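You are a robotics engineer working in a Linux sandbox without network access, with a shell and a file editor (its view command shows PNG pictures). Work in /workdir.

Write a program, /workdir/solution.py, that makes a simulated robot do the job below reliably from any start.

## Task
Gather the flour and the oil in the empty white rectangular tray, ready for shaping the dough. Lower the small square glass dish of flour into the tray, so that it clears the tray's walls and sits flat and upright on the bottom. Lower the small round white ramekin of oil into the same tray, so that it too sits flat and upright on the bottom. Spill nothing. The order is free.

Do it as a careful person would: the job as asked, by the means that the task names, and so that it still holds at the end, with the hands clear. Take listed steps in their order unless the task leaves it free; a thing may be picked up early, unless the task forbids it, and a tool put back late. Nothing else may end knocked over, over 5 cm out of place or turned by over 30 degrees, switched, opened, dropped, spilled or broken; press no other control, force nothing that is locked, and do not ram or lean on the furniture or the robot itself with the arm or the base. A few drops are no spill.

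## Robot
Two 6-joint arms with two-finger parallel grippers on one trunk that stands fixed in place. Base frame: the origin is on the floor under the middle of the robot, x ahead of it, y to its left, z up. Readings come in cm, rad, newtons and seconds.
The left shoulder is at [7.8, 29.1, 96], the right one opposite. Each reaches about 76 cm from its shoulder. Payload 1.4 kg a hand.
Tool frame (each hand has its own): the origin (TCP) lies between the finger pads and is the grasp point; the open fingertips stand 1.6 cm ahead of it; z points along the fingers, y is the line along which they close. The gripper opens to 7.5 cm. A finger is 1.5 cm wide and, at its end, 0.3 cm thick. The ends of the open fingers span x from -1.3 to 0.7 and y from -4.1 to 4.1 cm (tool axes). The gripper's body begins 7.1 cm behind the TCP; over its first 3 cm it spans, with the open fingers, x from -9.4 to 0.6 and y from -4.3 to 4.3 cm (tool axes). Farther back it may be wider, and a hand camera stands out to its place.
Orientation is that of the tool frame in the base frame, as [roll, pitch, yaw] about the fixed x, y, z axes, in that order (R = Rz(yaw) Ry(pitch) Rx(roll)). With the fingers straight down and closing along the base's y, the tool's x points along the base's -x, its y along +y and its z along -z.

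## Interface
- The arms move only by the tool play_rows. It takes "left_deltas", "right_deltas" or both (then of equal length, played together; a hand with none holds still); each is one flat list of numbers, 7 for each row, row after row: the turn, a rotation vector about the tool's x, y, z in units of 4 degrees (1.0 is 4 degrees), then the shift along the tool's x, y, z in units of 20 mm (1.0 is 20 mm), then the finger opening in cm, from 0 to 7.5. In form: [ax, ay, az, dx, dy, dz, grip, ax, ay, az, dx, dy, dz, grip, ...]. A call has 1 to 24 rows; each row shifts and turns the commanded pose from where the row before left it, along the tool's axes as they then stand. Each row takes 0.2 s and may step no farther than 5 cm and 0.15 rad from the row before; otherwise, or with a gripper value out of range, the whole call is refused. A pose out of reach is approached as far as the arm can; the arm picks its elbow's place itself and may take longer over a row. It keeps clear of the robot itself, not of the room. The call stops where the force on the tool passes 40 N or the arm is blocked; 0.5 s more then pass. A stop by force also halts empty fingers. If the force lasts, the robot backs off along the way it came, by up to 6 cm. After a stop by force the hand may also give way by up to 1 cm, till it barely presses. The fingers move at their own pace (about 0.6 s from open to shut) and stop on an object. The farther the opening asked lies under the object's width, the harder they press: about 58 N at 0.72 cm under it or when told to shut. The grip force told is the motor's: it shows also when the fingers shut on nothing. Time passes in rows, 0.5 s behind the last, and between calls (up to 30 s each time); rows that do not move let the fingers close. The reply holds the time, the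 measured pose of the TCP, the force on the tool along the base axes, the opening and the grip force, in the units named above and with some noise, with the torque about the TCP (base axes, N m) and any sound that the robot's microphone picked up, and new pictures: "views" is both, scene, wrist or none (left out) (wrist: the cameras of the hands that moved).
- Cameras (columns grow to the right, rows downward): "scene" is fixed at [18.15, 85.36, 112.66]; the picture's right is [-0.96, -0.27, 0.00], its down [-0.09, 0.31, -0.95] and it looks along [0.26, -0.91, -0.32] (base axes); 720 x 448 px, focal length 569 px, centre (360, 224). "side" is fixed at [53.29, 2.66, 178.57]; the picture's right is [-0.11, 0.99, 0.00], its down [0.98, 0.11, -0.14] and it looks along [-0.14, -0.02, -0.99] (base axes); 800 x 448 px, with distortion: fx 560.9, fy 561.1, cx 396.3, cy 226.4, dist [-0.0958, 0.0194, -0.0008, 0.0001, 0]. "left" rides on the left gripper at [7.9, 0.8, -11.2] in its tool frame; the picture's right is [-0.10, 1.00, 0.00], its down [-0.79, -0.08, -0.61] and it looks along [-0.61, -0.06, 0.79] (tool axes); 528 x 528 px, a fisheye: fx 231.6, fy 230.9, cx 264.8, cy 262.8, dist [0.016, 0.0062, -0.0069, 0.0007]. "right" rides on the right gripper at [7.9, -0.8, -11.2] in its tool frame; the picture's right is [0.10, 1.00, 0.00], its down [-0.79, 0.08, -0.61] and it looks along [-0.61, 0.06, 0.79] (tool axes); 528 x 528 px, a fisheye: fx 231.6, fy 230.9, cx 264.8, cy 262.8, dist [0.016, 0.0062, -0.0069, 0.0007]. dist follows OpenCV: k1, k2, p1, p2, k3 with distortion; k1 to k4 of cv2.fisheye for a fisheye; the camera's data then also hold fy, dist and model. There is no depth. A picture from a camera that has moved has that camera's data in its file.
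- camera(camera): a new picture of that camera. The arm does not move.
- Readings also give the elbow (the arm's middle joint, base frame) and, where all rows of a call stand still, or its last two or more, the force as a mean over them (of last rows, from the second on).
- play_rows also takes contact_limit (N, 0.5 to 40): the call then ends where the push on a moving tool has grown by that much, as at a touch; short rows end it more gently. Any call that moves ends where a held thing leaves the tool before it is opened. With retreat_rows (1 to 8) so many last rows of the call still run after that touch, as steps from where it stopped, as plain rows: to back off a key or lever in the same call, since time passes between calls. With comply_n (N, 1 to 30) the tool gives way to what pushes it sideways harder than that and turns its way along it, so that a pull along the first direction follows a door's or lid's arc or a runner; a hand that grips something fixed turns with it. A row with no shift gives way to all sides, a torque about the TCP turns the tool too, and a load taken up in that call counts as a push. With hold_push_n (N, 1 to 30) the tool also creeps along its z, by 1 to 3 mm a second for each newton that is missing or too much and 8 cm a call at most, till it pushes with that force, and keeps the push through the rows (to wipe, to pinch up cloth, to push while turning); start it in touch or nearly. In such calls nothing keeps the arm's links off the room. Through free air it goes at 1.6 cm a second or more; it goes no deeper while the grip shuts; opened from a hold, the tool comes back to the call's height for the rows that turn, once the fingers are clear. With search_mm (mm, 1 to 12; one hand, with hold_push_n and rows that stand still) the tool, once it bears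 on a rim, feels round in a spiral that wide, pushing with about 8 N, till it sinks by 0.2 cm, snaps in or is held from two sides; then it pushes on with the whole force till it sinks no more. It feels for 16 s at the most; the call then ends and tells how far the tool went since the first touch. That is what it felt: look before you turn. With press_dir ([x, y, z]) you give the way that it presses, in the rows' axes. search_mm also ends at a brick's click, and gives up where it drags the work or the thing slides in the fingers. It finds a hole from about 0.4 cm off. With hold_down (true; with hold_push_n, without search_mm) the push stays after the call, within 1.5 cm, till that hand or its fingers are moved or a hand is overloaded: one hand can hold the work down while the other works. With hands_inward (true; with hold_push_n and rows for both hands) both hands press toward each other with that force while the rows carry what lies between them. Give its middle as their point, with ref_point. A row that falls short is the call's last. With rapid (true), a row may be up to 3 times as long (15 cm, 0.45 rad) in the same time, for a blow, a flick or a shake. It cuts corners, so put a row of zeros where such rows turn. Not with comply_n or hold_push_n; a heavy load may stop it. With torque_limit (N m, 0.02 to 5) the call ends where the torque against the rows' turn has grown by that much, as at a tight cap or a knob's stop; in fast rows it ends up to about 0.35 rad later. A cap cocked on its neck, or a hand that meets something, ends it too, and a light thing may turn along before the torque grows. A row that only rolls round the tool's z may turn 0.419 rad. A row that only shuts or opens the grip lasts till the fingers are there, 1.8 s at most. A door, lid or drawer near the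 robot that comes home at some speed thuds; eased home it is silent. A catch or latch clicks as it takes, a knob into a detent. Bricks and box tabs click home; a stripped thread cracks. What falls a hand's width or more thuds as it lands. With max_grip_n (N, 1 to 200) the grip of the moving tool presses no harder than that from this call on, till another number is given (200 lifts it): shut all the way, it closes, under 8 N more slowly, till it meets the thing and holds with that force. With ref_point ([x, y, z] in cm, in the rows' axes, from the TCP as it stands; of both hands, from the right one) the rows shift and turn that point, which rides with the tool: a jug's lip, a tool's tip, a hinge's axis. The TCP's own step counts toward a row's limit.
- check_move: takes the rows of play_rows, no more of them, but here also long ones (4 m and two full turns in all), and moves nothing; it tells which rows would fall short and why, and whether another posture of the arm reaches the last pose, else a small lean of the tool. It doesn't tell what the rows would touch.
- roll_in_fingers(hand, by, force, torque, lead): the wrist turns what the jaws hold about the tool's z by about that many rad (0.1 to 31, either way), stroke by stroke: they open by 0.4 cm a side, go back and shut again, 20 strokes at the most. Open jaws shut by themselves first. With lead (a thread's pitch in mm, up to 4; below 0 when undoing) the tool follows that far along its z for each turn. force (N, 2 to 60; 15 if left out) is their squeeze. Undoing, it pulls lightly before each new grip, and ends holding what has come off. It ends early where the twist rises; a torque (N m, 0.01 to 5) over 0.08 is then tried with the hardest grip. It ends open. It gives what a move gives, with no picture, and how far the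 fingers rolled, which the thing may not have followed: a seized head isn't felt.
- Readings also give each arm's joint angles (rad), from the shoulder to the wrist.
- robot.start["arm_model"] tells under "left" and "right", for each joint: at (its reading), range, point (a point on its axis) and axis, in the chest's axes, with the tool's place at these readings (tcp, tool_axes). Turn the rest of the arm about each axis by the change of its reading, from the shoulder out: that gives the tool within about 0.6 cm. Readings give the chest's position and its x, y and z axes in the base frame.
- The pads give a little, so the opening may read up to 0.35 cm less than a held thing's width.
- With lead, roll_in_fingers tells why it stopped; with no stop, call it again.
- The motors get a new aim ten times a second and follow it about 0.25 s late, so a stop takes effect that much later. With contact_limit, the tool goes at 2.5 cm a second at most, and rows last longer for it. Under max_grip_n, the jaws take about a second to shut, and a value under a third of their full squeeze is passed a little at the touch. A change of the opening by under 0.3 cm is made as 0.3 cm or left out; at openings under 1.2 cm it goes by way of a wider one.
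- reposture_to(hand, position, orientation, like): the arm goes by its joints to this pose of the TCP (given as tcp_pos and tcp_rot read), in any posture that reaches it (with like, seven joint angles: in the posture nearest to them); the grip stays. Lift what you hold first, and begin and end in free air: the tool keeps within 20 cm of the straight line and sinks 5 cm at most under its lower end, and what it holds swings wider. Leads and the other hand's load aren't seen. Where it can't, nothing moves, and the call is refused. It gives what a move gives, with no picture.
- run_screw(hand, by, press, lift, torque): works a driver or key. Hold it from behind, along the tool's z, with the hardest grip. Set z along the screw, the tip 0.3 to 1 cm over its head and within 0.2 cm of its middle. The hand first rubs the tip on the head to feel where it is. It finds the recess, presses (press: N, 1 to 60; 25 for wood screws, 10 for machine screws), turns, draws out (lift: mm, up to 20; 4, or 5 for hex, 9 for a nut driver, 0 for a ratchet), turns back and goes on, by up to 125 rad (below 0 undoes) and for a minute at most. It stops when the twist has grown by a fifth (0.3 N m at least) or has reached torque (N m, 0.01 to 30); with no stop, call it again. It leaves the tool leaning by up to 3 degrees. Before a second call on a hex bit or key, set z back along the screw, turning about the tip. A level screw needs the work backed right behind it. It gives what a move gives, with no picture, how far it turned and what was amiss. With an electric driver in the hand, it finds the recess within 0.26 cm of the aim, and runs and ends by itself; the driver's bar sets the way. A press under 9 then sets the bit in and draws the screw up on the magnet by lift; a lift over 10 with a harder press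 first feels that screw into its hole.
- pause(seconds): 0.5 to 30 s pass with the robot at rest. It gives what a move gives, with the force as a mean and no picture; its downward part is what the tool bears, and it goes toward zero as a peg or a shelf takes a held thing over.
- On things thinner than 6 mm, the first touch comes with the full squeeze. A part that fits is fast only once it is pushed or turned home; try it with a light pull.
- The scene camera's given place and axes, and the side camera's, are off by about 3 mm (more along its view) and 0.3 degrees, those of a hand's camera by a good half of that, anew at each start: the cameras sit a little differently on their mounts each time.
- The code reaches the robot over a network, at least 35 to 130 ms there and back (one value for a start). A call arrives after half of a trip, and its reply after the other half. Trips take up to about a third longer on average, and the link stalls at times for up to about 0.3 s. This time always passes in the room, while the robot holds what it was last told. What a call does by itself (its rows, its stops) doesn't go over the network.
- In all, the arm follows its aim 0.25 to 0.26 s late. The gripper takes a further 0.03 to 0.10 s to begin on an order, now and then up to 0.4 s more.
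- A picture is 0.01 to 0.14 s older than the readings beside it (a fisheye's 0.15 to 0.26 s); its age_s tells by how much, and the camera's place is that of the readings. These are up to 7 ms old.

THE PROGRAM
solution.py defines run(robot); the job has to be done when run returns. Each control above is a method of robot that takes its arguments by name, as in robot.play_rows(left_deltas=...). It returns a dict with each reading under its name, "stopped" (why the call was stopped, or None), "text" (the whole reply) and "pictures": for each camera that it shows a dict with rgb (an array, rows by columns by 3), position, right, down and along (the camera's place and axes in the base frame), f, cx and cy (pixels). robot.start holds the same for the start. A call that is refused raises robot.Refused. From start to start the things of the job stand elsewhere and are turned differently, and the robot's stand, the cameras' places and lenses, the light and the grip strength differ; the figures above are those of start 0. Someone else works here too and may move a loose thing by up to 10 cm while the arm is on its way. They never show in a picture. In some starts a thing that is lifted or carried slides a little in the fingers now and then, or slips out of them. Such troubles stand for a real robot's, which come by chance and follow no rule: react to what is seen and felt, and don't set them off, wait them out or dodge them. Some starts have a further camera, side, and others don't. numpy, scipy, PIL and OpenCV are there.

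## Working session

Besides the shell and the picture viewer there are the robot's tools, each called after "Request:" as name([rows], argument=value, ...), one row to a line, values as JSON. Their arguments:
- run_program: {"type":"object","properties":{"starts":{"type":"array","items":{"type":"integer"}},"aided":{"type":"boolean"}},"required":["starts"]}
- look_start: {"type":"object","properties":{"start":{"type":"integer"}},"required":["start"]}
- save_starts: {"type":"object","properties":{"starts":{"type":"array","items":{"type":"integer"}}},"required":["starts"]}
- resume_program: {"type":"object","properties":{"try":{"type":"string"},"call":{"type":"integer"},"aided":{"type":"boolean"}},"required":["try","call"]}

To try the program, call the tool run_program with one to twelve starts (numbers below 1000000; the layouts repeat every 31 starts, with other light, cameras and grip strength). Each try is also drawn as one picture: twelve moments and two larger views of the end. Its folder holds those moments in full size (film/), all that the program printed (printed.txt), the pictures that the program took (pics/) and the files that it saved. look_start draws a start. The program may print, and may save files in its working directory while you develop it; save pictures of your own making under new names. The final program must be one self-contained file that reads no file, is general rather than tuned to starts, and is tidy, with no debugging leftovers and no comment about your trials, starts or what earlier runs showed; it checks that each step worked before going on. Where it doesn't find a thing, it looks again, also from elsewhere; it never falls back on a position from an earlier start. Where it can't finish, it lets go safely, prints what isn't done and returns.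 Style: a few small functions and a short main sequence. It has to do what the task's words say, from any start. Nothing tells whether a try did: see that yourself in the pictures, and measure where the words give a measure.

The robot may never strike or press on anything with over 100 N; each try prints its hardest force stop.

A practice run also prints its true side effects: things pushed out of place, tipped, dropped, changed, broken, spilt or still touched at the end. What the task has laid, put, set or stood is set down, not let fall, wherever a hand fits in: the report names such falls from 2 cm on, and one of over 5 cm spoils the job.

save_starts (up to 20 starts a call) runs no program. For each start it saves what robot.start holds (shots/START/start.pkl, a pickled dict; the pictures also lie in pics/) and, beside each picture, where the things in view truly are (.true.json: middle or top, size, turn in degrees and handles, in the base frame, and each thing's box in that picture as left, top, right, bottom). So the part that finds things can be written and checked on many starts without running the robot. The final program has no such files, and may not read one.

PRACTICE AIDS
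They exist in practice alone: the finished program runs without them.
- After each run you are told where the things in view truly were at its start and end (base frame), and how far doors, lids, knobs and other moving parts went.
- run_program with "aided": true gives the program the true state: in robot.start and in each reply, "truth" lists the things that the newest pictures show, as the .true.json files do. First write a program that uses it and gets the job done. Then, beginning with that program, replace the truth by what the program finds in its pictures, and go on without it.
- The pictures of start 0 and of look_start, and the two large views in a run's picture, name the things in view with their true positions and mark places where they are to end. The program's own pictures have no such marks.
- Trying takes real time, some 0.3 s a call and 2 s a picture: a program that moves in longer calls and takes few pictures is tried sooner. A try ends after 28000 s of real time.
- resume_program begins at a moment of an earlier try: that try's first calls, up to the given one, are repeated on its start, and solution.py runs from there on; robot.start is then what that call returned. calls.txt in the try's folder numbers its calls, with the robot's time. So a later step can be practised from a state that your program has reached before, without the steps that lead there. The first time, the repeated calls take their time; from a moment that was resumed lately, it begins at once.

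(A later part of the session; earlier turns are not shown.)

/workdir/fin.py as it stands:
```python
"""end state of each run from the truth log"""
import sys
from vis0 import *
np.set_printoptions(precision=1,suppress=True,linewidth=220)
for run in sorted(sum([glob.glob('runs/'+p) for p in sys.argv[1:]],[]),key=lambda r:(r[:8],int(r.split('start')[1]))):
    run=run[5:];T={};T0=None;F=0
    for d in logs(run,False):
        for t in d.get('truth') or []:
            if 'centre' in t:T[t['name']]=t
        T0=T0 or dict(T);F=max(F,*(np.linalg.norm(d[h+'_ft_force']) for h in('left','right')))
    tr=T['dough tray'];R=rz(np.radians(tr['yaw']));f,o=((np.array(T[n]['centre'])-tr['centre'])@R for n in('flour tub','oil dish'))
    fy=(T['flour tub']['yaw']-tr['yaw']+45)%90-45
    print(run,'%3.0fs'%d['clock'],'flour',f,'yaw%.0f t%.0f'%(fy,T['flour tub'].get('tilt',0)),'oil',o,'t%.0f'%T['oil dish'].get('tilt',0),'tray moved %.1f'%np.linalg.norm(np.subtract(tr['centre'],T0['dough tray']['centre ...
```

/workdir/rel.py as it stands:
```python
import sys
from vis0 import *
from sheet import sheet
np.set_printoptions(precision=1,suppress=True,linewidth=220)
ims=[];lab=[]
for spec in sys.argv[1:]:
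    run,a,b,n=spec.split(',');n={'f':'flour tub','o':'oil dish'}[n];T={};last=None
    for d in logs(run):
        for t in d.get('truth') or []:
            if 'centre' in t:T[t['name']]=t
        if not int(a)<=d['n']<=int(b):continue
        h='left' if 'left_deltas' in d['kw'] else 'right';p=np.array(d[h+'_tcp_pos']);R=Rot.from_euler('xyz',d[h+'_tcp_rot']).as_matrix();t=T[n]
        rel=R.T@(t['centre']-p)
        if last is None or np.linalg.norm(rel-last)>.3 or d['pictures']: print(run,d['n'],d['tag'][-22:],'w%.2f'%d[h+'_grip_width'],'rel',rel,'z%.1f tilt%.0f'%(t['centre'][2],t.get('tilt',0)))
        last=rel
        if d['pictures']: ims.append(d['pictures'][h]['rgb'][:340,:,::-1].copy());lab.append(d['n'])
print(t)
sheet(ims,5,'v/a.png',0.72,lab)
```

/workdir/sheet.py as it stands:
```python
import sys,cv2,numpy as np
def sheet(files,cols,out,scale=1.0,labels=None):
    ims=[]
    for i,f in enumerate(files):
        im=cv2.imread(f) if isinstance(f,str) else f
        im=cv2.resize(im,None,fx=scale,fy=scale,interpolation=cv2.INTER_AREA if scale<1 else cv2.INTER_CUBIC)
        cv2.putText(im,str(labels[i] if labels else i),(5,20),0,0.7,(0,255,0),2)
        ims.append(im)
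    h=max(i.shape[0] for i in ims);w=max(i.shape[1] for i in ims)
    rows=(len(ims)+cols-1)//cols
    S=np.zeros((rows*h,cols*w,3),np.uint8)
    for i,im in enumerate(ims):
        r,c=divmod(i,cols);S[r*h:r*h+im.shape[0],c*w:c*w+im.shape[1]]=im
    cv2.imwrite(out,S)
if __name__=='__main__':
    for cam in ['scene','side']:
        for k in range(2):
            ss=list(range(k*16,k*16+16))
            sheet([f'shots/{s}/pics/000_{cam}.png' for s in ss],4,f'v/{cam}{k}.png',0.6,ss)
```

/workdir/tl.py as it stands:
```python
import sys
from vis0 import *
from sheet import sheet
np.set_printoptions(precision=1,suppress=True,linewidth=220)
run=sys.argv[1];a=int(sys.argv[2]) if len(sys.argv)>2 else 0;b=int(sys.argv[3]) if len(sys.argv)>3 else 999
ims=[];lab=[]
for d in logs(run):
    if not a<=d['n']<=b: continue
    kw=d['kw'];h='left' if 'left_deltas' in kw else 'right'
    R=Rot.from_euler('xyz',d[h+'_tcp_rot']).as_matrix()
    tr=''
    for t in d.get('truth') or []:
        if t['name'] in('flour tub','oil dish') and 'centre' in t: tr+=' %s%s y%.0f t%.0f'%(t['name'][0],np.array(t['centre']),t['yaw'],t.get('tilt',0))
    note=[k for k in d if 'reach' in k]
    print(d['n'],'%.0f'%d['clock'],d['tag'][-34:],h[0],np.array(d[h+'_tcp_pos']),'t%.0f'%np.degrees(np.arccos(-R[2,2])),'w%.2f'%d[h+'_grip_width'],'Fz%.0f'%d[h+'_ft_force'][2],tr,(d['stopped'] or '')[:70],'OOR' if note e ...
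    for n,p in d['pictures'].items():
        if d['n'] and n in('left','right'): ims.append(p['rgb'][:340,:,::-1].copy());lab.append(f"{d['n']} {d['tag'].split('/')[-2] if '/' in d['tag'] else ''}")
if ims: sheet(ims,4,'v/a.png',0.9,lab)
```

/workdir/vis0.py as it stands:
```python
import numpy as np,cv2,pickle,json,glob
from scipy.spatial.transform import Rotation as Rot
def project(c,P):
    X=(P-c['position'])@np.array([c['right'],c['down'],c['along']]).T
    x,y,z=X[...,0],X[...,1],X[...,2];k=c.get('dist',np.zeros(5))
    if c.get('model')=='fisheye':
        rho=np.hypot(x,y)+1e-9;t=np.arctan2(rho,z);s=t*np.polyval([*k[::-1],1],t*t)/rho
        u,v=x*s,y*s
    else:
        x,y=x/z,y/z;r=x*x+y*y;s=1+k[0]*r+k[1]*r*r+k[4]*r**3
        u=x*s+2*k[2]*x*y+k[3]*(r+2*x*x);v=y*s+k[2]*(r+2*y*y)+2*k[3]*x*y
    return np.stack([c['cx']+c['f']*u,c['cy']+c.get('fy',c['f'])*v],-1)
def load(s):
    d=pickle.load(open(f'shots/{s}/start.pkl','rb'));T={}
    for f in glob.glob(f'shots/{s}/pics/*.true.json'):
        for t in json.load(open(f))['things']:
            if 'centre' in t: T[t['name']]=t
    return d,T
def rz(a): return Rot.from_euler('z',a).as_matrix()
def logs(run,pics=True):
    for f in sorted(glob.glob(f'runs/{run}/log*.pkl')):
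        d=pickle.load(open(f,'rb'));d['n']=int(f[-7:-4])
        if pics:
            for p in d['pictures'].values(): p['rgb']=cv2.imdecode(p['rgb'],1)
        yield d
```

View /workdir/runs/009_start3/film.png

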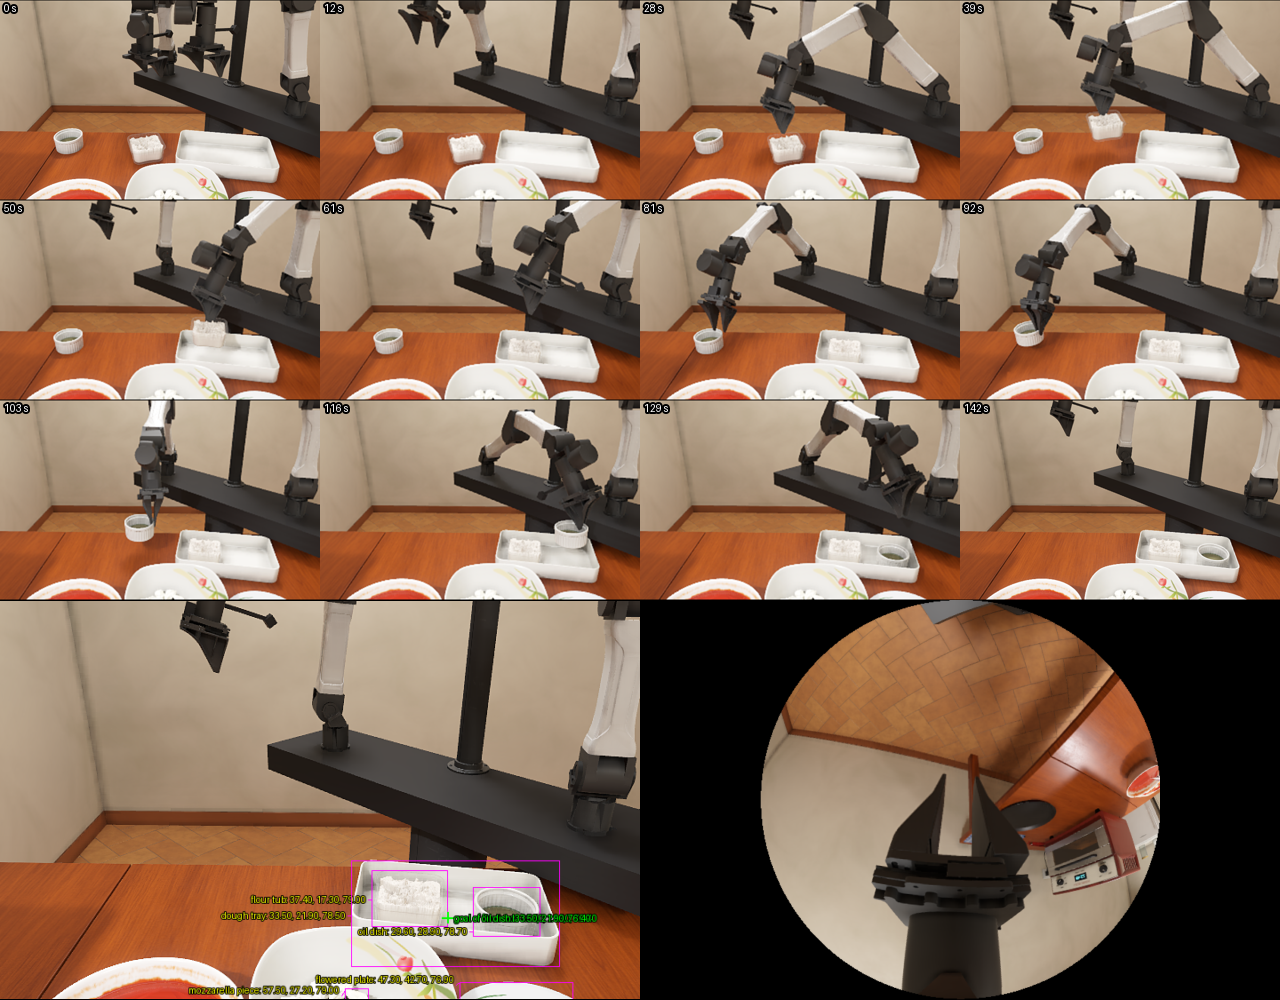

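Request:
run_program(starts=[1,4,5,8,9,10,11,12,13,14,15,16], aided=true)

```text
start 1: the program ran to its end; ended at 188 s after 108 calls; force stops 0; side effects: none; picture: runs/010_start1/film.png
truly, at the start (base frame, cm): flour tub middle [52.3, -14.4, 78.6], turned -47.0 degrees; dough tray top [36.9, 9.9, 76.4], turned 130.0 degrees; oil dish middle [71.8, -21.6, 78.3], turned -18.0 degrees; dough tray middle [36.9, 9.9, 78.5], turned 130.0 degrees; mozzarella piece middle [62.0, 20.3, 79.4], turned -35.0 degrees; mozzarella piece middle [63.8, 18.7, 79.5], turned -42.0 degrees; mozzarella piece middle [61.1, 23.7, 79.0], turned -55.0 degrees; mozzarella piece middle [63.3, 22.0, 79.1], turned -47.0 degrees
truly, at the end (base frame, cm): flour tub middle [42.3, 14.6, 79.0], turned -50.0 degrees; dough tray top [36.9, 9.9, 76.4], turned 130.0 degrees; oil dish middle [32.7, 6.3, 78.7], turned -5.0 degrees; wooden spoon middle [24.7, 60.1, 76.8], turned -49.0 degrees; pastry brush middle [17.0, 56.6, 76.6], turned -40.0 degrees; pepper mill middle [41.0, 67.9, 85.0], turned -45.0 degrees; flour spoon middle [29.3, 66.1, 76.9], turned -42.0 degrees; flowered plate middle [50.8, 39.2, 76.9], turned -45.0 degrees; bottle cap middle [64.6, 53.2, 106.1], turned 59.0 degrees; salt shaker middle [37.5, 74.2, 80.4], turned -45.0 degrees; olive oil bottle middle [64.6, 53.2, 91.3], turned 59.0 degrees; basil sprig middle [60.5, 36.0, 78.6], turned -52.0 degrees

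start 4: the program ran to its end; ended at 240 s after 129 calls; force stops 0; side effects: none; picture: runs/010_start4/film.png
truly, at the start (base frame, cm): flour tub middle [69.4, -7.3, 78.6], turned 18.0 degrees; dough tray top [40.1, 16.2, 76.4], turned -123.0 degrees; oil dish middle [64.6, -24.2, 78.3], turned 118.0 degrees; dough tray middle [40.1, 16.2, 78.5], turned -123.0 degrees; mozzarella piece middle [65.5, 16.8, 79.4], turned -35.0 degrees; mozzarella piece middle [64.6, 20.2, 79.0], turned -55.0 degrees
truly, at the end (base frame, cm): flour tub middle [46.3, 14.0, 79.0], turned 59.0 degrees; dough tray top [40.1, 16.2, 76.4], turned -123.0 degrees; oil dish middle [35.0, 21.2, 78.7], turned 153.0 degrees; wooden spoon middle [28.3, 56.6, 76.8], turned -49.0 degrees; pastry brush middle [20.5, 53.0, 76.6], turned -40.0 degrees; pepper mill middle [44.5, 64.4, 85.0], turned -45.0 degrees; flour spoon middle [32.9, 62.6, 76.9], turned -42.0 degrees; salt shaker middle [41.0, 70.7, 80.4], turned -45.0 degrees; bottle cap middle [68.1, 49.7, 106.1], turned 59.0 degrees; flowered plate middle [54.3, 35.6, 76.9], turned -45.0 degrees; dough tray middle [40.1, 16.2, 78.5], turned -123.0 degrees; olive oil bottle middle [68.1, 49.7, 91.3], turned 59.0 degrees
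Starting over: the flour dish has been moved.

start 5: the program ran to its end; ended at 213 s after 117 calls; force stops 0; side effects: none; picture: runs/010_start5/film.png
truly, at the start (base frame, cm): flour tub middle [56.3, 11.7, 78.6], turned 166.0 degrees; dough tray top [33.4, 23.8, 76.4], turned -57.0 degrees; oil dish middle [67.7, -3.8, 78.3], turned -159.0 degrees; dough tray middle [33.4, 23.8, 78.5], turned -57.0 degrees; mozzarella piece middle [61.9, 27.4, 79.4], turned -35.0 degrees; flowered plate middle [50.8, 46.2, 76.9], turned -45.0 degrees; mozzarella piece middle [61.1, 30.8, 79.0], turned -55.0 degrees; mozzarella piece middle [63.8, 25.8, 79.5], turned -42.0 degrees; mozzarella piece middle [63.3, 29.1, 79.1], turned -47.0 degrees; mozzarella piece middle [63.5, 30.3, 77.8], turned -59.0 degrees; square bowl middle [65.0, 31.8, 80.4], turned -45.0 degrees; mozzarella piece middle [66.0, 28.9, 80.1], turned -11.0 degrees; mozzarella piece middle [65.9, 25.6, 78.4], turned -53.0 degrees; mozzarella piece middle [67.5, 26.3, 80.5], turned -44.0 degrees; mozzarella piece middle [66.8, 31.5, 77.4], turned -45.0 degrees; basil sprig middle [60.5, 43.1, 78.6], turned -52.0 degrees
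truly, at the end (base frame, cm): flour tub middle [39.2, 26.3, 79.0], turned -147.0 degrees; dough tray top [33.4, 23.8, 76.4], turned -57.0 degrees; oil dish middle [28.8, 21.1, 78.7], turned -159.0 degrees; dough tray middle [33.4, 23.8, 78.5], turned -57.0 degrees; pastry brush middle [16.9, 63.6, 76.6], turned -40.0 degrees; wooden spoon middle [24.7, 67.2, 76.8], turned -49.0 degrees; flowered plate middle [50.8, 46.2, 76.9], turned -45.0 degrees; bottle cap middle [64.6, 60.3, 106.1], turned 59.0 degrees; flour spoon middle [29.3, 73.2, 76.9], turned -42.0 degrees; pepper mill middle [41.0, 75.0, 85.0], turned -45.0 degrees; olive oil bottle middle [64.6, 60.3, 91.3], turned 59.0 degrees; basil sprig middle [60.5, 43.1, 78.6], turned -52.0 degrees; mozzarella piece middle [61.1, 30.8, 79.0], turned -55.0 degrees
Starting over: the ramekin has left the fingers.

start 8: the program ran to its end; ended at 147 s after 81 calls; force stops 0; side effects: none; picture: runs/010_start8/film.png
truly, at the start (base frame, cm): flour tub middle [48.9, -7.1, 78.6], turned 159.0 degrees; dough tray top [36.7, 15.9, 76.4], turned -155.0 degrees; oil dish middle [66.5, -18.4, 78.3], turned -149.0 degrees; dough tray middle [36.7, 15.9, 78.5], turned -155.0 degrees; mozzarella piece middle [65.5, 16.8, 79.4], turned -35.0 degrees; mozzarella piece middle [64.6, 20.2, 79.0], turned -55.0 degrees; flowered plate middle [54.3, 35.6, 76.9], turned -45.0 degrees; mozzarella piece middle [67.4, 15.2, 79.5], turned -42.0 degrees; mozzarella piece middle [66.8, 18.5, 79.1], turned -47.0 degrees; mozzarella piece middle [67.7, 16.7, 77.8], turned -43.0 degrees; mozzarella crumb middle [64.6, 25.8, 77.3], turned -30.0 degrees; mozzarella piece middle [67.0, 19.7, 77.8], turned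 -59.0 degrees; mozzarella crumb middle [66.5, 22.3, 76.9], turned -43.0 degrees; mozzarella piece middle [69.6, 18.2, 80.1], turned -11.0 degrees; square bowl middle [68.5, 21.2, 80.4], turned -45.0 degrees; mozzarella piece middle [69.4, 15.0, 78.4], turned -53.0 degrees
truly, at the end (base frame, cm): flour tub middle [39.3, 11.1, 79.0], turned -155.0 degrees; dough tray top [36.6, 16.0, 76.4], turned -155.0 degrees; oil dish middle [33.9, 23.8, 78.7], turned -120.0 degrees; pastry brush middle [20.5, 53.0, 76.6], turned -40.0 degrees; wooden spoon middle [28.3, 56.6, 76.8], turned -49.0 degrees; pepper mill middle [44.5, 64.4, 85.0], turned -45.0 degrees; flour spoon middle [32.9, 62.6, 76.9], turned -42.0 degrees; salt shaker middle [41.0, 70.7, 80.4], turned -45.0 degrees; bottle cap middle [68.1, 49.7, 106.1], turned 59.0 degrees; flowered plate middle [54.3, 35.6, 76.9], turned -45.0 degrees; dough tray middle [36.6, 16.0, 78.5], turned -155.0 degrees; olive oil bottle middle [68.1, 49.7, 91.3], turned 59.0 degrees

start 9: the program ran to its end; ended at 198 s after 114 calls; force stops 0; side effects: none; picture: runs/010_start9/film.png
truly, at the start (base frame, cm): flour tub middle [46.0, -5.4, 78.6], turned -45.0 degrees; dough tray top [31.6, 17.4, 76.4], turned 37.0 degrees; oil dish middle [68.9, -11.0, 78.3], turned 48.0 degrees; dough tray middle [31.6, 17.4, 78.5], turned 37.0 degrees; mozzarella piece middle [62.0, 20.3, 79.4], turned -35.0 degrees; mozzarella piece middle [61.1, 23.7, 79.0], turned -55.0 degrees; mozzarella piece middle [63.8, 18.7, 79.5], turned -42.0 degrees
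truly, at the end (base frame, cm): flour tub middle [36.6, 11.7, 79.0], turned -53.0 degrees; dough tray top [31.6, 17.4, 76.4], turned 37.0 degrees; oil dish middle [27.6, 23.7, 78.7], turned 79.0 degrees; wooden spoon middle [24.7, 60.1, 76.8], turned -49.0 degrees; pastry brush middle [17.0, 56.6, 76.6], turned -40.0 degrees; pepper mill middle [41.0, 67.9, 85.0], turned -45.0 degrees; flour spoon middle [29.3, 66.1, 76.9], turned -42.0 degrees; flowered plate middle [50.8, 39.2, 76.9], turned -45.0 degrees; bottle cap middle [64.6, 53.2, 106.1], turned 59.0 degrees; dough tray middle [31.6, 17.4, 78.5], turned 37.0 degrees; salt shaker middle [37.5, 74.2, 80.4], turned -45.0 degrees; olive oil bottle middle [64.6, 53.2, 91.3], turned 59.0 degrees; basil sprig middle [60.5, 36.0, 78.6], turned -52.0 degrees

start 10: the program ran to its end; ended at 182 s after 102 calls; force stops 0; side effects: none; picture: runs/010_start10/film.png
truly, at the start (base frame, cm): flour tub middle [54.2, 0.6, 78.6], turned -93.0 degrees; dough tray top [35.1, 17.3, 76.4], turned 43.0 degrees; oil dish middle [74.7, -4.2, 78.3], turned -138.0 degrees; dough tray middle [35.1, 17.3, 78.5], turned 43.0 degrees; flowered plate middle [50.8, 39.2, 76.9], turned -45.0 degrees; mozzarella piece middle [62.0, 20.3, 79.4], turned -35.0 degrees; mozzarella piece middle [61.1, 23.7, 79.0], turned -55.0 degrees; mozzarella piece middle [63.8, 18.7, 79.5], turned -42.0 degrees; mozzarella piece middle [63.3, 22.0, 79.1], turned -47.0 degrees; mozzarella crumb middle [61.0, 29.3, 77.3], turned -30.0 degrees; mozzarella piece middle [63.5, 23.2, 77.8], turned -59.0 degrees; mozzarella piece middle [64.2, 20.3, 77.8], turned -43.0 degrees; mozzarella crumb middle [62.9, 25.8, 76.9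], turned -43.0 degrees; square bowl middle [65.0, 24.7, 80.4], turned -45.0 degrees; mozzarella piece middle [66.0, 21.8, 80.1], turned -11.0 degrees; mozzarella piece middle [65.9, 18.5, 78.4], turned -53.0 degrees
truly, at the end (base frame, cm): flour tub middle [39.1, 13.0, 79.0], turned -46.0 degrees; dough tray top [35.1, 17.3, 76.4], turned 43.0 degrees; oil dish middle [31.2, 23.2, 78.7], turned -109.0 degrees; wooden spoon middle [24.7, 60.1, 76.8], turned -49.0 degrees; pastry brush middle [17.0, 56.6, 76.6], turned -40.0 degrees; pepper mill middle [41.0, 67.9, 85.0], turned -45.0 degrees; flour spoon middle [29.3, 66.1, 76.9], turned -42.0 degrees; flowered plate middle [50.8, 39.2, 76.9], turned -45.0 degrees; bottle cap middle [64.6, 53.2, 106.1], turned 59.0 degrees; dough tray middle [35.1, 17.3, 78.5], turned 43.0 degrees; olive oil bottle middle [64.6, 53.2, 91.3], turned 59.0 degrees; basil sprig middle [60.5, 36.0, 78.6], turned -52.0 degrees
Starting over: the ramekin has left the fingers.

start 11: the program ran to its end; ended at 143 s after 81 calls; force stops 0; side effects: none; picture: runs/010_start11/film.png
truly, at the start (base frame, cm): flour tub middle [55.6, -2.1, 78.6], turned 39.0 degrees; dough tray top [38.0, 17.2, 76.4], turned -151.0 degrees; oil dish middle [63.6, -16.2, 78.3], turned 101.0 degrees; dough tray middle [38.0, 17.2, 78.5], turned -151.0 degrees; mozzarella piece middle [62.0, 20.3, 79.4], turned -35.0 degrees; mozzarella piece middle [61.1, 23.7, 79.0], turned -55.0 degrees; mozzarella piece middle [63.8, 18.8, 79.5], turned -42.0 degrees; flowered plate middle [50.8, 39.2, 76.9], turned -45.0 degrees; mozzarella piece middle [63.3, 22.0, 79.1], turned -47.0 degrees; mozzarella piece middle [64.2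, 20.3, 77.8], turned -43.0 degrees; mozzarella piece middle [63.5, 23.2, 77.8], turned -59.0 degrees; mozzarella crumb middle [62.9, 25.8, 76.9], turned -43.0 degrees; mozzarella piece middle [66.0, 21.8, 80.1], turned -11.0 degrees; square bowl middle [65.0, 24.8, 80.4], turned -45.0 degrees; mozzarella piece middle [65.9, 18.6, 78.4], turned -53.0 degrees; mozzarella piece middle [67.5, 19.3, 80.5], turned -44.0 degrees
truly, at the end (base frame, cm): flour tub middle [42.0, 13.1, 79.0], turned 33.0 degrees; dough tray top [38.0, 17.2, 76.4], turned -151.0 degrees; oil dish middle [34.8, 24.7, 78.7], turned 148.0 degrees; wooden spoon middle [24.7, 60.1, 76.8], turned -49.0 degrees; pastry brush middle [16.9, 56.6, 76.6], turned -40.0 degrees; pepper mill middle [41.0, 67.9, 85.0], turned -45.0 degrees; flour spoon middle [29.3, 66.1, 76.9], turned -42.0 degrees; flowered plate middle [50.8, 39.2, 76.9], turned -45.0 degrees; bottle cap middle [64.6, 53.3, 106.1], turned 59.0 degrees; dough tray middle [38.0, 17.2, 78.5], turned -151.0 degrees; salt shaker middle [37.4, 74.3, 80.4], turned -45.0 degrees; olive oil bottle middle [64.6, 53.3, 91.3], turned 59.0 degrees; cheese crumb middle [60.5, 49.3, 76.2], turned -45.0 degrees; basil sprig middle [60.5, 36.1, 78.6], turned -52.0 degrees

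start 12: the program ran to its end; ended at 234 s after 127 calls; force stops 0; side effects: none; picture: runs/010_start12/film.png
truly, at the start (base frame, cm): flour tub middle [59.7, -0.8, 78.6], turned 113.0 degrees; dough tray top [40.8, 16.3, 76.4], turned 49.0 degrees; oil dish middle [72.3, -18.5, 78.3], turned 70.0 degrees; dough tray middle [40.8, 16.3, 78.5], turned 49.0 degrees; mozzarella piece middle [62.0, 20.3, 79.4], turned -35.0 degrees; mozzarella piece middle [61.1, 23.7, 79.0], turned -55.0 degrees; mozzarella piece middle [63.8, 18.7, 79.5], turned -42.0 degrees; mozzarella piece middle [63.3, 22.0, 79.1], turned -47.0 degrees; mozzarella piece middle [64.2, 20.3, 77.8], turned -43.0 degrees; flowered plate middle [50.8, 39.2, 76.9], turned -45.0 degrees; mozzarella piece middle [63.5, 23.2, 77.8], turned -59.0 degrees; mozzarella piece middle [66.0, 21.8, 80.1], turned -11.0 degrees; mozzarella piece middle [65.9, 18.5, 78.4], turned -53.0 degrees; square bowl middle [65.0, 24.7, 80.4], turned -45.0 degrees; mozzarella piece middle [67.5, 19.2, 80.5], turned -44.0 degrees; mozzarella piece middle [66.5, 22.3, 78.6], turned -39.0 degrees
truly, at the end (base frame, cm): flour tub middle [37.0, 21.1, 79.0], turned 138.0 degrees; dough tray top [40.8, 16.3, 76.4], turned 49.0 degrees; oil dish middle [46.6, 12.4, 78.7], turned 96.0 degrees; wooden spoon middle [24.7, 60.1, 76.8], turned -49.0 degrees; pastry brush middle [17.0, 56.6, 76.6], turned -40.0 degrees; pepper mill middle [41.0, 67.9, 85.0], turned -45.0 degrees; flour spoon middle [29.3, 66.1, 76.9], turned -42.0 degrees; flowered plate middle [50.8, 39.2, 76.9], turned -45.0 degrees; bottle cap middle [64.6, 53.2, 106.1], turned 59.0 degrees; salt shaker middle [37.5, 74.2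, 80.4], turned -45.0 degrees; olive oil bottle middle [64.6, 53.2, 91.3], turned 59.0 degrees; dough tray middle [40.8, 16.3, 78.5], turned 49.0 degrees; basil sprig middle [60.5, 36.0, 78.6], turned -52.0 degrees
Starting over: the fingers did not get round the wall of the flour dish.

start 13: the program ran to its end; ended at 258 s after 144 calls; force stops 0; side effects: none; picture: runs/010_start13/film.png
truly, at the start (base frame, cm): flour tub middle [58.6, -1.7, 78.6], turned -66.0 degrees; dough tray top [43.5, 20.5, 76.4], turned 52.0 degrees; oil dish middle [72.7, -9.4, 78.3], turned -112.0 degrees; dough tray middle [43.5, 20.5, 78.5], turned 52.0 degrees; mozzarella piece middle [65.5, 23.9, 79.4], turned -35.0 degrees; mozzarella piece middle [64.6, 27.2, 79.0], turned -55.0 degrees; flowered plate middle [54.3, 42.7, 76.9], turned -45.0 degrees; mozzarella piece middle [67.4, 22.3, 79.5], turned -42.0 degrees; mozzarella piece middle [66.8, 25.6, 79.1], turned -47.0 degrees; mozzarella piece middle [67.7, 23.8, 77.8], turned -43.0 degrees; mozzarella piece middle [67.0, 26.7, 77.8], turned -59.0 degrees; mozzarella crumb middle [66.5, 29.3, 76.9], turned -43.0 degrees; mozzarella piece middle [69.6, 25.3, 80.1], turned -11.0 degrees; square bowl middle [68.5, 28.3, 80.4], turned -45.0 degrees; mozzarella piece middle [69.4, 22.1, 78.4], turned -53.0 degrees; mozzarella piece middle [71.1, 22.8, 80.5], turned -44.0 degrees
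truly, at the end (base frame, cm): flour tub middle [39.6, 25.3, 79.0], turned -39.0 degrees; dough tray top [43.4, 20.9, 76.4], turned 52.0 degrees; oil dish middle [49.3, 16.6, 78.7], turned -113.0 degrees; pastry brush middle [20.5, 60.1, 76.6], turned -40.0 degrees; wooden spoon middle [28.3, 63.7, 76.8], turned -49.0 degrees; flour spoon middle [32.9, 69.7, 76.9], turned -42.0 degrees; flowered plate middle [54.3, 42.7, 76.9], turned -45.0 degrees; pepper mill middle [44.5, 71.4, 85.0], turned -45.0 degrees; dough tray middle [43.4, 20.9, 78.5], turned 52.0 degrees; bottle cap middle [68.1, 56.8, 106.1], turned 59.0 degrees; salt shaker middle [41.0, 77.8, 80.4], turned -45.0 degrees
Starting over: the tray is no longer in sight.

start 14: the program ran to its end; ended at 1211 s after 619 calls; force stops 0; side effects: oil dish tipped; spilled 33 ml or g; oil dish was dropped, not set down; something was spilt; oil dish was let fall 5 cm into its place; picture: runs/010_start14/film.png
truly, at the start (base frame, cm): flour tub middle [60.5, -0.5, 78.6], turned 109.0 degrees; dough tray top [37.4, 13.1, 76.4], turned 51.0 degrees; oil dish middle [74.0, -6.2, 78.3], turned -136.0 degrees; dough tray middle [37.4, 13.1, 78.5], turned 51.0 degrees; flowered plate middle [57.9, 39.2, 76.9], turned -45.0 degrees; mozzarella piece middle [69.0, 20.3, 79.4], turned -35.0 degrees; mozzarella piece middle [68.1, 23.7, 79.0], turned -55.0 degrees; mozzarella piece middle [70.9, 18.7, 79.5], turned -42.0 degrees; mozzarella piece middle [70.4, 22.0, 79.1], turned -47.0 degrees
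truly, at the end (base frame, cm): flour tub middle [33.7, 16.2, 79.0], turned 142.0 degrees; dough tray top [37.4, 13.1, 76.4], turned 51.0 degrees; oil dish middle [52.8, 1.5, 80.4], turned -132.0 degrees; pastry brush middle [24.0, 56.6, 76.6], turned -40.0 degrees; wooden spoon middle [31.8, 60.1, 76.8], turned -49.0 degrees; flour spoon middle [36.4, 66.1, 76.9], turned -42.0 degrees; pepper mill middle [48.1, 67.9, 85.0], turned -45.0 degrees; flowered plate middle [57.9, 39.2, 76.9], turned -45.0 degrees; dough tray middle [37.4, 13.1, 78.5], turned 51.0 degrees; salt shaker middle [44.5, 74.2, 80.4], turned -45.0 degrees; bottle cap middle [71.6, 53.2, 106.1], turned 59.0 degrees
Starting over: the flour dish has left the fingers.
Starting over: the ramekin has left the fingers.
Starting over: the ramekin has left the fingers.
Starting over: the ramekin has left the fingers.
Starting over: the ramekin is not to be seen.
Starting over: the ramekin is not to be seen.
Starting over: the ramekin is not to be seen.
Starting over: the ramekin is not to be seen.
Starting over: the ramekin is not to be seen.
Starting over: the ramekin is not to be seen.
Starting over: the ramekin is not to be seen.
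Starting over: the ramekin is not to be seen.
Starting over: the ramekin is not to be seen.
Starting over: the ramekin is not to be seen.
Starting over: the ramekin is not to be seen.
Starting over: the ramekin is not to be seen.
Starting over: the ramekin is not to be seen.
Starting over: the ramekin is not to be seen.
Starting over: the ramekin is not to be seen.
Starting over: the ramekin is not to be seen.
Starting over: the ramekin is not to be seen.
Starting over: the ramekin is not to be seen.
Starting over: the ramekin is not to be seen.
Not done: the ramekin is not in the tray.

start 15: the program ran to its end; ended at 244 s after 142 calls; force stops 0; side effects: none; picture: runs/010_start15/film.png
truly, at the start (base frame, cm): flour tub middle [57.1, -0.3, 78.6], turned 95.0 degrees; dough tray top [41.3, 18.5, 76.4], turned 56.0 degrees; oil dish middle [75.3, -17.0, 78.3], turned 1.0 degrees; dough tray middle [41.3, 18.5, 78.5], turned 56.0 degrees; mozzarella piece middle [65.5, 23.9, 79.4], turned -35.0 degrees; mozzarella piece middle [64.6, 27.2, 79.0], turned -55.0 degrees; mozzarella piece middle [67.4, 22.3, 79.5], turned -42.0 degrees; mozzarella piece middle [66.8, 25.5, 79.1], turned -47.0 degrees
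truly, at the end (base frame, cm): flour tub middle [45.9, 15.6, 79.0], turned 56.0 degrees; dough tray top [41.3, 18.5, 76.4], turned 56.0 degrees; oil dish middle [36.5, 22.3, 78.7], turned 27.0 degrees; pastry brush middle [20.5, 60.1, 76.6], turned -40.0 degrees; wooden spoon middle [28.3, 63.6, 76.8], turned -49.0 degrees; flour spoon middle [32.9, 69.6, 76.9], turned -42.0 degrees; pepper mill middle [44.5, 71.4, 85.0], turned -45.0 degrees; flowered plate middle [54.4, 42.7, 76.9], turned -45.0 degrees; dough tray middle [41.3, 18.5, 78.5], turned 56.0 degrees; bottle cap middle [68.1, 56.8, 106.1], turned 59.0 degrees; salt shaker middle [41.0, 77.8, 80.4], turned -45.0 degrees
Starting over: the tray is no longer in sight.

start 16: the program ran to its end; ended at 174 s after 104 calls; force stops 0; side effects: none; picture: runs/010_start16/film.png
truly, at the start (base frame, cm): flour tub middle [45.0, -49.6, 78.6], turned 32.0 degrees; dough tray top [37.4, -9.2, 76.4], turned 12.0 degrees; oil dish middle [43.1, -65.5, 78.3], turned 68.0 degrees; dough tray middle [37.4, -9.2, 78.5], turned 12.0 degrees; mozzarella piece middle [58.4, -31.9, 79.5], turned -87.0 degrees; mozzarella piece middle [58.2, -29.4, 79.4], turned -80.0 degrees; mozzarella piece middle [59.7, -33.5, 78.4], turned -98.0 degrees; mozzarella piece middle [61.4, -34.2, 80.5], turned -89.0 degrees; mozzarella piece middle [60.3, -29.2, 79.1], turned -92.0 degrees; mozzarella piece middle [62.1, -31.3, 80.1], turned -56.0 degrees; mozzarella piece middle [62.5, -33.9, 78.5], turned -95.0 degrees; mozzarella piece middle [59.9, -26.4, 79.0], turned -100.0 degrees; mozzarella piece middle [63.8, -34.8, 79.8], turned -91.0 degrees; mozzarella piece middle [62.8, -31.3, 78.6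], turned -84.0 degrees; mozzarella piece middle [61.3, -28.5, 77.8], turned -104.0 degrees; square bowl middle [63.4, -28.5, 80.4], turned -90.0 degrees
truly, at the end (base frame, cm): flour tub middle [39.5, -14.5, 79.0], turned 102.0 degrees; dough tray top [37.4, -9.2, 76.4], turned 12.0 degrees; oil dish middle [35.8, -2.1, 78.7], turned 155.0 degrees; mozzarella piece middle [58.4, -31.9, 79.5], turned -87.0 degrees; mozzarella piece middle [58.2, -29.4, 79.4], turned -80.0 degrees; pastry brush middle [52.0, 28.0, 76.6], turned -85.0 degrees; mozzarella piece middle [61.4, -34.2, 80.5], turned -89.0 degrees; mozzarella piece middle [59.7, -33.5, 78.4], turned -98.0 degrees; mozzarella piece middle [62.1, -31.3, 80.1], turned -56.0 degrees; mozzarella piece middle [60.3, -29.2, 79.1], turned -92.0 degrees; mozzarella piece middle [63.8, -34.8, 79.8], turned -91.0 degrees
truly, parts that move: oven power switch turns from 0 (shut) to 90 (open) degrees: 0 at the start, 0 to 0 on the way, 0 at the end
Starting over: the ramekin has left the fingers.
```

```bash
cd /workdir; python fin.py '010*' | cut -c1-175; python grips.py '010*' | cut -c1-150 | awk '/SLIP|moved by|maxtilt[0-9][0-9]|jump[1-9]|jump0.[7-9]|push[1-9]/'; python tl.py 010_start14 100 150 | cut -c1-165 | grep -v survey | head -40
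```

```text
010_start1 188s flour [ 0.1 -7.2  0.5] yaw0 t0 oil [-0.1  5.5  0.2] t0 tray moved 0.0 F15 | 
010_start4 240s flour [-1.5  6.4  0.5] yaw2 t0 oil [-1.4 -7.   0.2] t0 tray moved 0.0 F15 | the flour dish has been moved. 
010_start5 213s flour [1.1 6.2 0.5] yaw0 t0 oil [-0.2 -5.3  0.2] t0 tray moved 0.0 F13 | the ramekin has left the fingers. 
010_start8 147s flour [-0.4  5.6  0.5] yaw0 t0 oil [-0.8 -8.2  0.2] t0 tray moved 0.1 F16 | 
010_start9 197s flour [ 0.6 -7.6  0.5] yaw0 t0 oil [0.6 7.4 0.2] t0 tray moved 0.0 F15 | 
010_start10 182s flour [-0.  -5.9  0.5] yaw1 t0 oil [1.2 7.  0.2] t0 tray moved 0.0 F15 | the ramekin has left the fingers. 
010_start11 143s flour [-1.5  5.5  0.5] yaw4 t0 oil [-0.8 -8.1  0.2] t0 tray moved 0.0 F15 | 
010_start12 234s flour [1.1 6.  0.5] yaw-1 t0 oil [ 0.9 -6.9  0.2] t0 tray moved 0.0 F16 | the fingers did not get round the wall of the flour dish. 
010_start13 258s flour [1.1 5.7 0.5] yaw-1 t0 oil [ 0.2 -7.3  0.2] t0 tray moved 0.4 F17 | the tray is no longer in sight. 
010_start14 1211s flour [0.1 4.8 0.5] yaw1 t0 oil [  0.7 -19.3   1.9] t87 tray moved 0.0 F15 | the flour dish has left the fingers. the ramekin has left the fingers. the ramek
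010_start15 244s flour [ 0.2 -5.4  0.5] yaw0 t0 oil [0.5 6.1 0.2] t0 tray moved 0.0 F14 | the tray is no longer in sight. 
010_start16 174s flour [ 1.  -5.6  0.5] yaw0 t0 oil [-0.1  7.3  0.2] t0 tray moved 0.0 F10 | the ramekin has left the fingers. 
start10 or c49 w0.57>0.57 F55 z80.4 t63 push0.7 | SLIP c56 +11s h1.5>7.0 maxtilt5 jump1.5 end[65.3 -5.2 78.3] t0
start14 fr c15 w0.61>0.68 F52 z80.2 t41 push0.0 | SLIP c21 +9s h0.2>12.2 maxtilt2 jump1.8 end[62.9 -2.7 78.6] t0
start14 or c82 w0.65>0.65 F52 z81.7 t65 push0.7 | SLIP c87 +8s h1.7>5.9 maxtilt6 jump0.2 end[70.  -4.5 78.3] t0
start14 or c106 w0.68>0.68 F52 z81.5 t56 push0.3 | SLIP c108 +3s h0.1>2.7 maxtilt2 jump0.0 end[68.5 -5.  78.3] t0
start14 ol c152 w0.53>0.46 F52 z80.8 t33 push0.4 | SLIP c158 +10s h7.2>10.0 maxtilt4 jump0.5 end[52.8  1.5 80.4] t87
start16 or c52 w0.57>1.17 F50 z80.8 t24 push0.2 | SLIP c55 +4s h0.3>2.9 maxtilt5 jump2.1 end[ 42.7 -65.1  78.3] t0
start4 fr c61 w0.65>0.61 F54 z80.2 t43 push0.2 | down c80 +31s h0.9>2.0 maxtilt10 jump0.4 end[46.3 14.  79. ] t0
start5 ol c73 w0.59>0.59 F57 z80.0 t21 push0.1 | SLIP c75 +3s h0.5>3.6 maxtilt4 jump0.0 end[52.4  6.7 78.3] t0
start5 or c92 w0.63>0.55 F57 z80.8 t37 push0.6 | down c110 +28s h1.0>1.6 maxtilt10 jump0.4 end[28.8 21.1 78.7] t0
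100 180 shift/take/move r [70.3 -8.4 86.3] t57 w3.19 Fz1  f[33.7 16.2 79. ] y142 t0 o[70.  -4.5 78.3] y-132 t0   
101 181 shift/take/move r [70.2 -8.4 86. ] t56 w3.19 Fz1  f[33.7 16.2 79. ] y142 t0 o[70.  -4.5 78.3] y-132 t0   
102 182 shift/take/look r [70.1 -8.4 86. ] t56 w3.19 Fz1  f[33.7 16.2 79. ] y142 t0 o[70.  -4.5 78.3] y-132 t0   
103 184 shift/take/move r [70.  -8.3 84.1] t56 w3.19 Fz3  f[33.7 16.2 79. ] y142 t0 o[70.  -4.5 78.3] y-132 t0   
104 185 shift/take/move r [70.  -8.1 81.4] t56 w3.19 Fz2  f[33.7 16.2 79. ] y142 t0 o[70.  -4.5 78.3] y-132 t0   
105 186 shift/take/look r [70.  -8.  81.4] t56 w3.19 Fz2  f[33.7 16.2 79. ] y142 t0 o[70.  -4.5 78.3] y-132 t0   
106 188 shift/take/grip r [70.1 -7.8 81.5] t56 w0.68 Fz3  f[33.7 16.2 79. ] y142 t0 o[69.7 -4.6 78.4] y-125 t2   
107 189 shift/carry/bring/move r [69.6 -8.  81.8] t55 w0.68 Fz-3  f[33.7 16.2 79. ] y142 t0 o[69.2 -4.8 78.4] y-126 t2   
108 191 shift/carry/bring/move r [69.6 -8.1 84.2] t54 w0.00 Fz-2  f[33.7 16.2 79. ] y142 t0 o[68.5 -5.  78.3] y-124 t0 stopped in row 5 (right hand): the held thing 
109 192 let_go/grip r [69.6 -8.1 84.1] t54 w2.39 Fz-1  f[33.7 16.2 79. ] y142 t0 o[68.5 -5.  78.3] y-124 t0   
110 194 let_go/move r [69.5 -8.4 86.1] t53 w2.39 Fz-3  f[33.7 16.2 79. ] y142 t0 o[68.5 -5.  78.3] y-124 t0   
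111 196 let_go/move r [67.2 -8.9 95.3] t54 w2.39 Fz-4  f[33.7 16.2 79. ] y142 t0 o[68.5 -5.  78.3] y-124 t0   
112 198 let_go/move r [ 60.3 -11.2 102.8] t55 w2.39 Fz-0  f[33.7 16.2 79. ] y142 t0 o[68.5 -5.  78.3] y-124 t0   
119 216 shift/approach/move r [61.9 -4.9 92.2] t51 w3.19 Fz-0  f[33.7 16.2 79. ] y142 t0 o[68.5 -5.  78.3] y-124 t0   
120 217 shift/approach/look r [61.9 -4.9 92.2] t51 w3.19 Fz-1  f[33.7 16.2 79. ] y142 t0 o[68.5 -5.  78.3] y-124 t0   
121 220 shift/take/move r [65.2 -1.9 85.5] t52 w3.19 Fz1  f[33.7 16.2 79. ] y142 t0 o[68.5 -5.  78.3] y-124 t0   
122 221 shift/take/look r [65.2 -1.9 85.5] t52 w3.19 Fz-0  f[33.7 16.2 79. ] y142 t0 o[68.5 -5.  78.3] y-124 t0   
123 222 shift/take/move r [65.4 -1.2 84.2] t53 w3.19 Fz2  f[33.7 16.2 79. ] y142 t0 o[68.5 -5.  78.3] y-124 t0   
124 224 shift/take/move r [65.  -1.3 81.2] t52 w3.19 Fz1  f[33.7 16.2 79. ] y142 t0 o[68.5 -5.  78.3] y-124 t0   
125 224 shift/take/look r [65.  -1.3 81.2] t52 w3.19 Fz3  f[33.7 16.2 79. ] y142 t0 o[68.5 -5.  78.3] y-124 t0   
126 226 shift/take/grip r [65.1 -1.4 81.3] t52 w0.68 Fz1  f[33.7 16.2 79. ] y142 t0 o[68.2 -5.2 78.4] y-130 t2   
127 228 shift/carry/bring/move r [64.7 -1.8 81.7] t50 w0.68 Fz-2  f[33.7 16.2 79. ] y142 t0 o[67.5 -5.4 78.5] y-130 t3   
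128 230 shift/carry/bring/move r [64.1 -1.8 82.5] t48 w0.68 Fz-4  f[33.7 16.2 79. ] y142 t0 o[66.9 -5.4 79.1] y-129 t6   
129 231 shift/carry/bring/move r [65.1 -1.5 83.5] t51 w0.68 Fz-6  f[33.7 16.2 79. ] y142 t0 o[67.8 -4.9 80. ] y-129 t4   
130 232 shift/carry/check_load/look r [65.  -1.4 83.4] t51 w0.68 Fz-3  f[33.7 16.2 79. ] y142 t0 o[67.8 -4.9 80. ] y-129 t4   
131 234 shift/carry/bring/move r [59.3  2.6 84.9] t53 w0.68 Fz-4  f[33.7 16.2 79. ] y142 t0 o[62.3 -1.1 81.4] y-129 t4   
132 235 shift/carry/check_load/look r [59.3  2.6 84.9] t53 w0.68 Fz-3  f[33.7 16.2 79. ] y142 t0 o[62.3 -1.1 81.4] y-129 t4   
133 237 shift/carry/bring/move r [52.6  6.4 84.2] t54 w0.68 Fz-5  f[33.7 16.2 79. ] y142 t0 o[55.8  2.5 80.8] y-129 t3   
134 238 shift/carry/check_load/look r [52.6  6.4 84.2] t54 w0.68 Fz-4  f[33.7 16.2 79. ] y142 t0 o[55.8  2.6 80.8] y-129 t3   
135 240 shift/set_down/bring/move r [52.6  6.4 83.3] t53 w0.68 Fz-1  f[33.7 16.2 79. ] y142 t0 o[55.8  2.6 79.9] y-129 t2   
136 242 shift/set_down/bring/move r [52.9  6.8 81.7] t53 w0.68 Fz2  f[33.7 16.2 79. ] y142 t0 o[56.1  2.9 78.4] y-129 t2   
137 243 shift/set_down r [53.1  7.  81.7] t54 w0.68 Fz3  f[33.7 16.2 79. ] y142 t0 o[56.4  3.  78.5] y-129 t3   
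138 245 shift/let_go/grip r [53.3  7.1 81.5] t54 w2.36 Fz2  f[33.7 16.2 79. ] y142 t0 o[56.4  3.1 78.3] y-129 t0   
139 246 shift/let_go/move r [53.3  7.  83.5] t54 w2.36 Fz-4  f[33.7 16.2 79. ] y142 t0 o[56.4  3.1 78.3] y-129 t0   
140 249 shift/let_go/move r [51.9  5.8 93. ] t55 w2.36 Fz-0  f[33.7 16.2 79. ] y142 t0 o[56.4  3.1 78.3] y-129 t0   
141 250 shift/let_go/move r [46.4  1.8 99.9] t55 w2.36 Fz1  f[33.7 16.2 79. ] y142 t0 o[56.4  3.1 78.3] y-129 t0   
145 262 shift/approach/move l [57.   7.5 92.5] t38 w3.19 Fz-1  f[33.7 16.2 79. ] y142 t0 o[56.4  3.1 78.3] y-129 t0   
146 262 shift/approach/look l [57.1  7.5 92.5] t38 w3.19 Fz-1  f[33.7 16.2 79. ] y142 t0 o[56.4  3.1 78.3] y-129 t0   
147 265 shift/take/move l [57.4  6.4 85.3] t33 w3.19 Fz1  f[33.7 16.2 79. ] y142 t0 o[56.4  3.1 78.3] y-129 t0   
148 266 shift/take/look l [57.4  6.3 85.4] t33 w3.19 Fz0  f[33.7 16.2 79. ] y142 t0 o[56.4  3.1 78.3] y-129 t0   
```

```bash
cd /workdir; python tl.py 010_start14 151 161 | cut -c1-230; python - <<'EOF'
from vis0 import *
for d in logs('010_start14',False):
    if d['n']==158: print(d['text'][:900]); print(np.round(np.reshape(d['kw']['left_deltas'],(-1,7)),2))
EOF
ls runs/010_start14/ | grep -v log; python rel.py 010_start14,151,160,o >/dev/null
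```

```text
151 270 shift/take/look l [57.6  5.9 80.8] t33 w3.19 Fz1  f[33.7 16.2 79. ] y142 t0 o[56.4  3.1 78.3] y-129 t0   
152 271 shift/take/grip l [57.5  5.9 80.8] t33 w0.53 Fz2  f[33.7 16.2 79. ] y142 t0 o[56.4  2.7 78.3] y-127 t0   
153 273 shift/carry/bring/move l [56.6  6.5 81.4] t29 w0.49 Fz-3  f[33.7 16.2 79. ] y142 t0 o[55.3  3.3 78.8] y-127 t4   
154 275 shift/carry/bring/move l [57.4  6.2 82.8] t31 w0.49 Fz-4  f[33.7 16.2 79. ] y142 t0 o[56.2  3.1 80. ] y-127 t3   
155 276 shift/carry/bring/move l [57.8  6.  83.8] t32 w0.49 Fz-4  f[33.7 16.2 79. ] y142 t0 o[56.6  2.9 81. ] y-127 t2   
156 277 shift/carry/check_load/look l [57.8  6.  83.8] t32 w0.49 Fz-4  f[33.7 16.2 79. ] y142 t0 o[56.6  2.9 81. ] y-127 t2   
157 279 shift/carry/bring/move l [57.8  5.9 88.6] t33 w0.46 Fz-5  f[33.7 16.2 79. ] y142 t0 o[56.7  2.4 85.5] y-126 t4   
158 281 shift/carry/bring/move l [52.1  8.1 90.8] t36 w0.00 Fz0  f[33.7 16.2 79. ] y142 t0 o[52.8  1.5 80.4] y-132 t87 stopped in row 7 (left hand): the held thing left the tool; the comman  
159 283 let_go/grip l [52.1  8.1 90.8] t36 w2.39 Fz-1  f[33.7 16.2 79. ] y142 t0 o[52.8  1.5 80.4] y-132 t87   
160 285 let_go/move l [52.   8.1 93.3] t35 w2.39 Fz-2  f[33.7 16.2 79. ] y142 t0 o[52.8  1.5 80.4] y-132 t87   
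161 287 let_go/move l [ 50.4   8.9 101.7] t36 w2.39 Fz-4  f[33.7 16.2 79. ] y142 t0 o[52.8  1.5 80.4] y-132 t87   
clock: 281.3
left_tcp_pos: [52.07, 8.06, 90.75]
left_tcp_rot: [-3.04, 0.619, 2.77]
left_ft_force: [-1.1, 0.1, 0.5]
left_wrist_torque: [0.02, -0.01, -0.02]
left_grip_width: 0.0
left_grip_force: 39.7
left_joint angles: [0.417, 0.559, 0.0, 1.475, 0.485, 1.496, 0.037]
left_elbow: [20.61, 23.5, 118.42]
right_tcp_pos: [28.58, -44.22, 106.47]
right_tcp_rot: [3.128, 0.37, 2.546]
right_ft_force: [0.8, 0.4, 0.1]
right_wrist_torque: [0.04, -0.01, 0.0]
right_grip_width: 2.36
right_grip_force: 0.2
right_joint angles: [-0.569, -0.141, 0.0, 1.616, 1.299, 1.567, 0.024]
right_elbow: [4.6, -29.09, 122.1]
left joints allow a turn about the tool's z of: [2.094, -2.094]
chest position: [0.01, 0.0, 96.0]
chest axes: [[1.0, 0.0, 0.0], [0.0, 1.0, 0.0], [0.0, 0.0, 1.0]]
stopped in row 7 (left hand): the held thing left the tool; the commanded pose is now the measured one
[[ 0.07  0.02  0.07  0.24  0.01 -0.17  0.  ]
 [ 0.15  0.03  0.14  0.47  0.02 -0.34  0.  ]
 [ 0.15  0.03  0.14  0.47  0.01 -0.34  0.  ]
 [ 0.15  0.03  0.14  0.47  0.01 -0.34  0.  ]
 [ 0.15  0.03  0.14  0.47 -0.   -0.34  0.  ]
 [ 0.15  0.03  0.14  0.48 -0.01 -0.34  0.  ]
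 [ 0.07  0.02  0.07  0.24 -0.01 -0.17  0.  ]]
calls.txt
film
film.png
pics
printed.txt
solution.py
```

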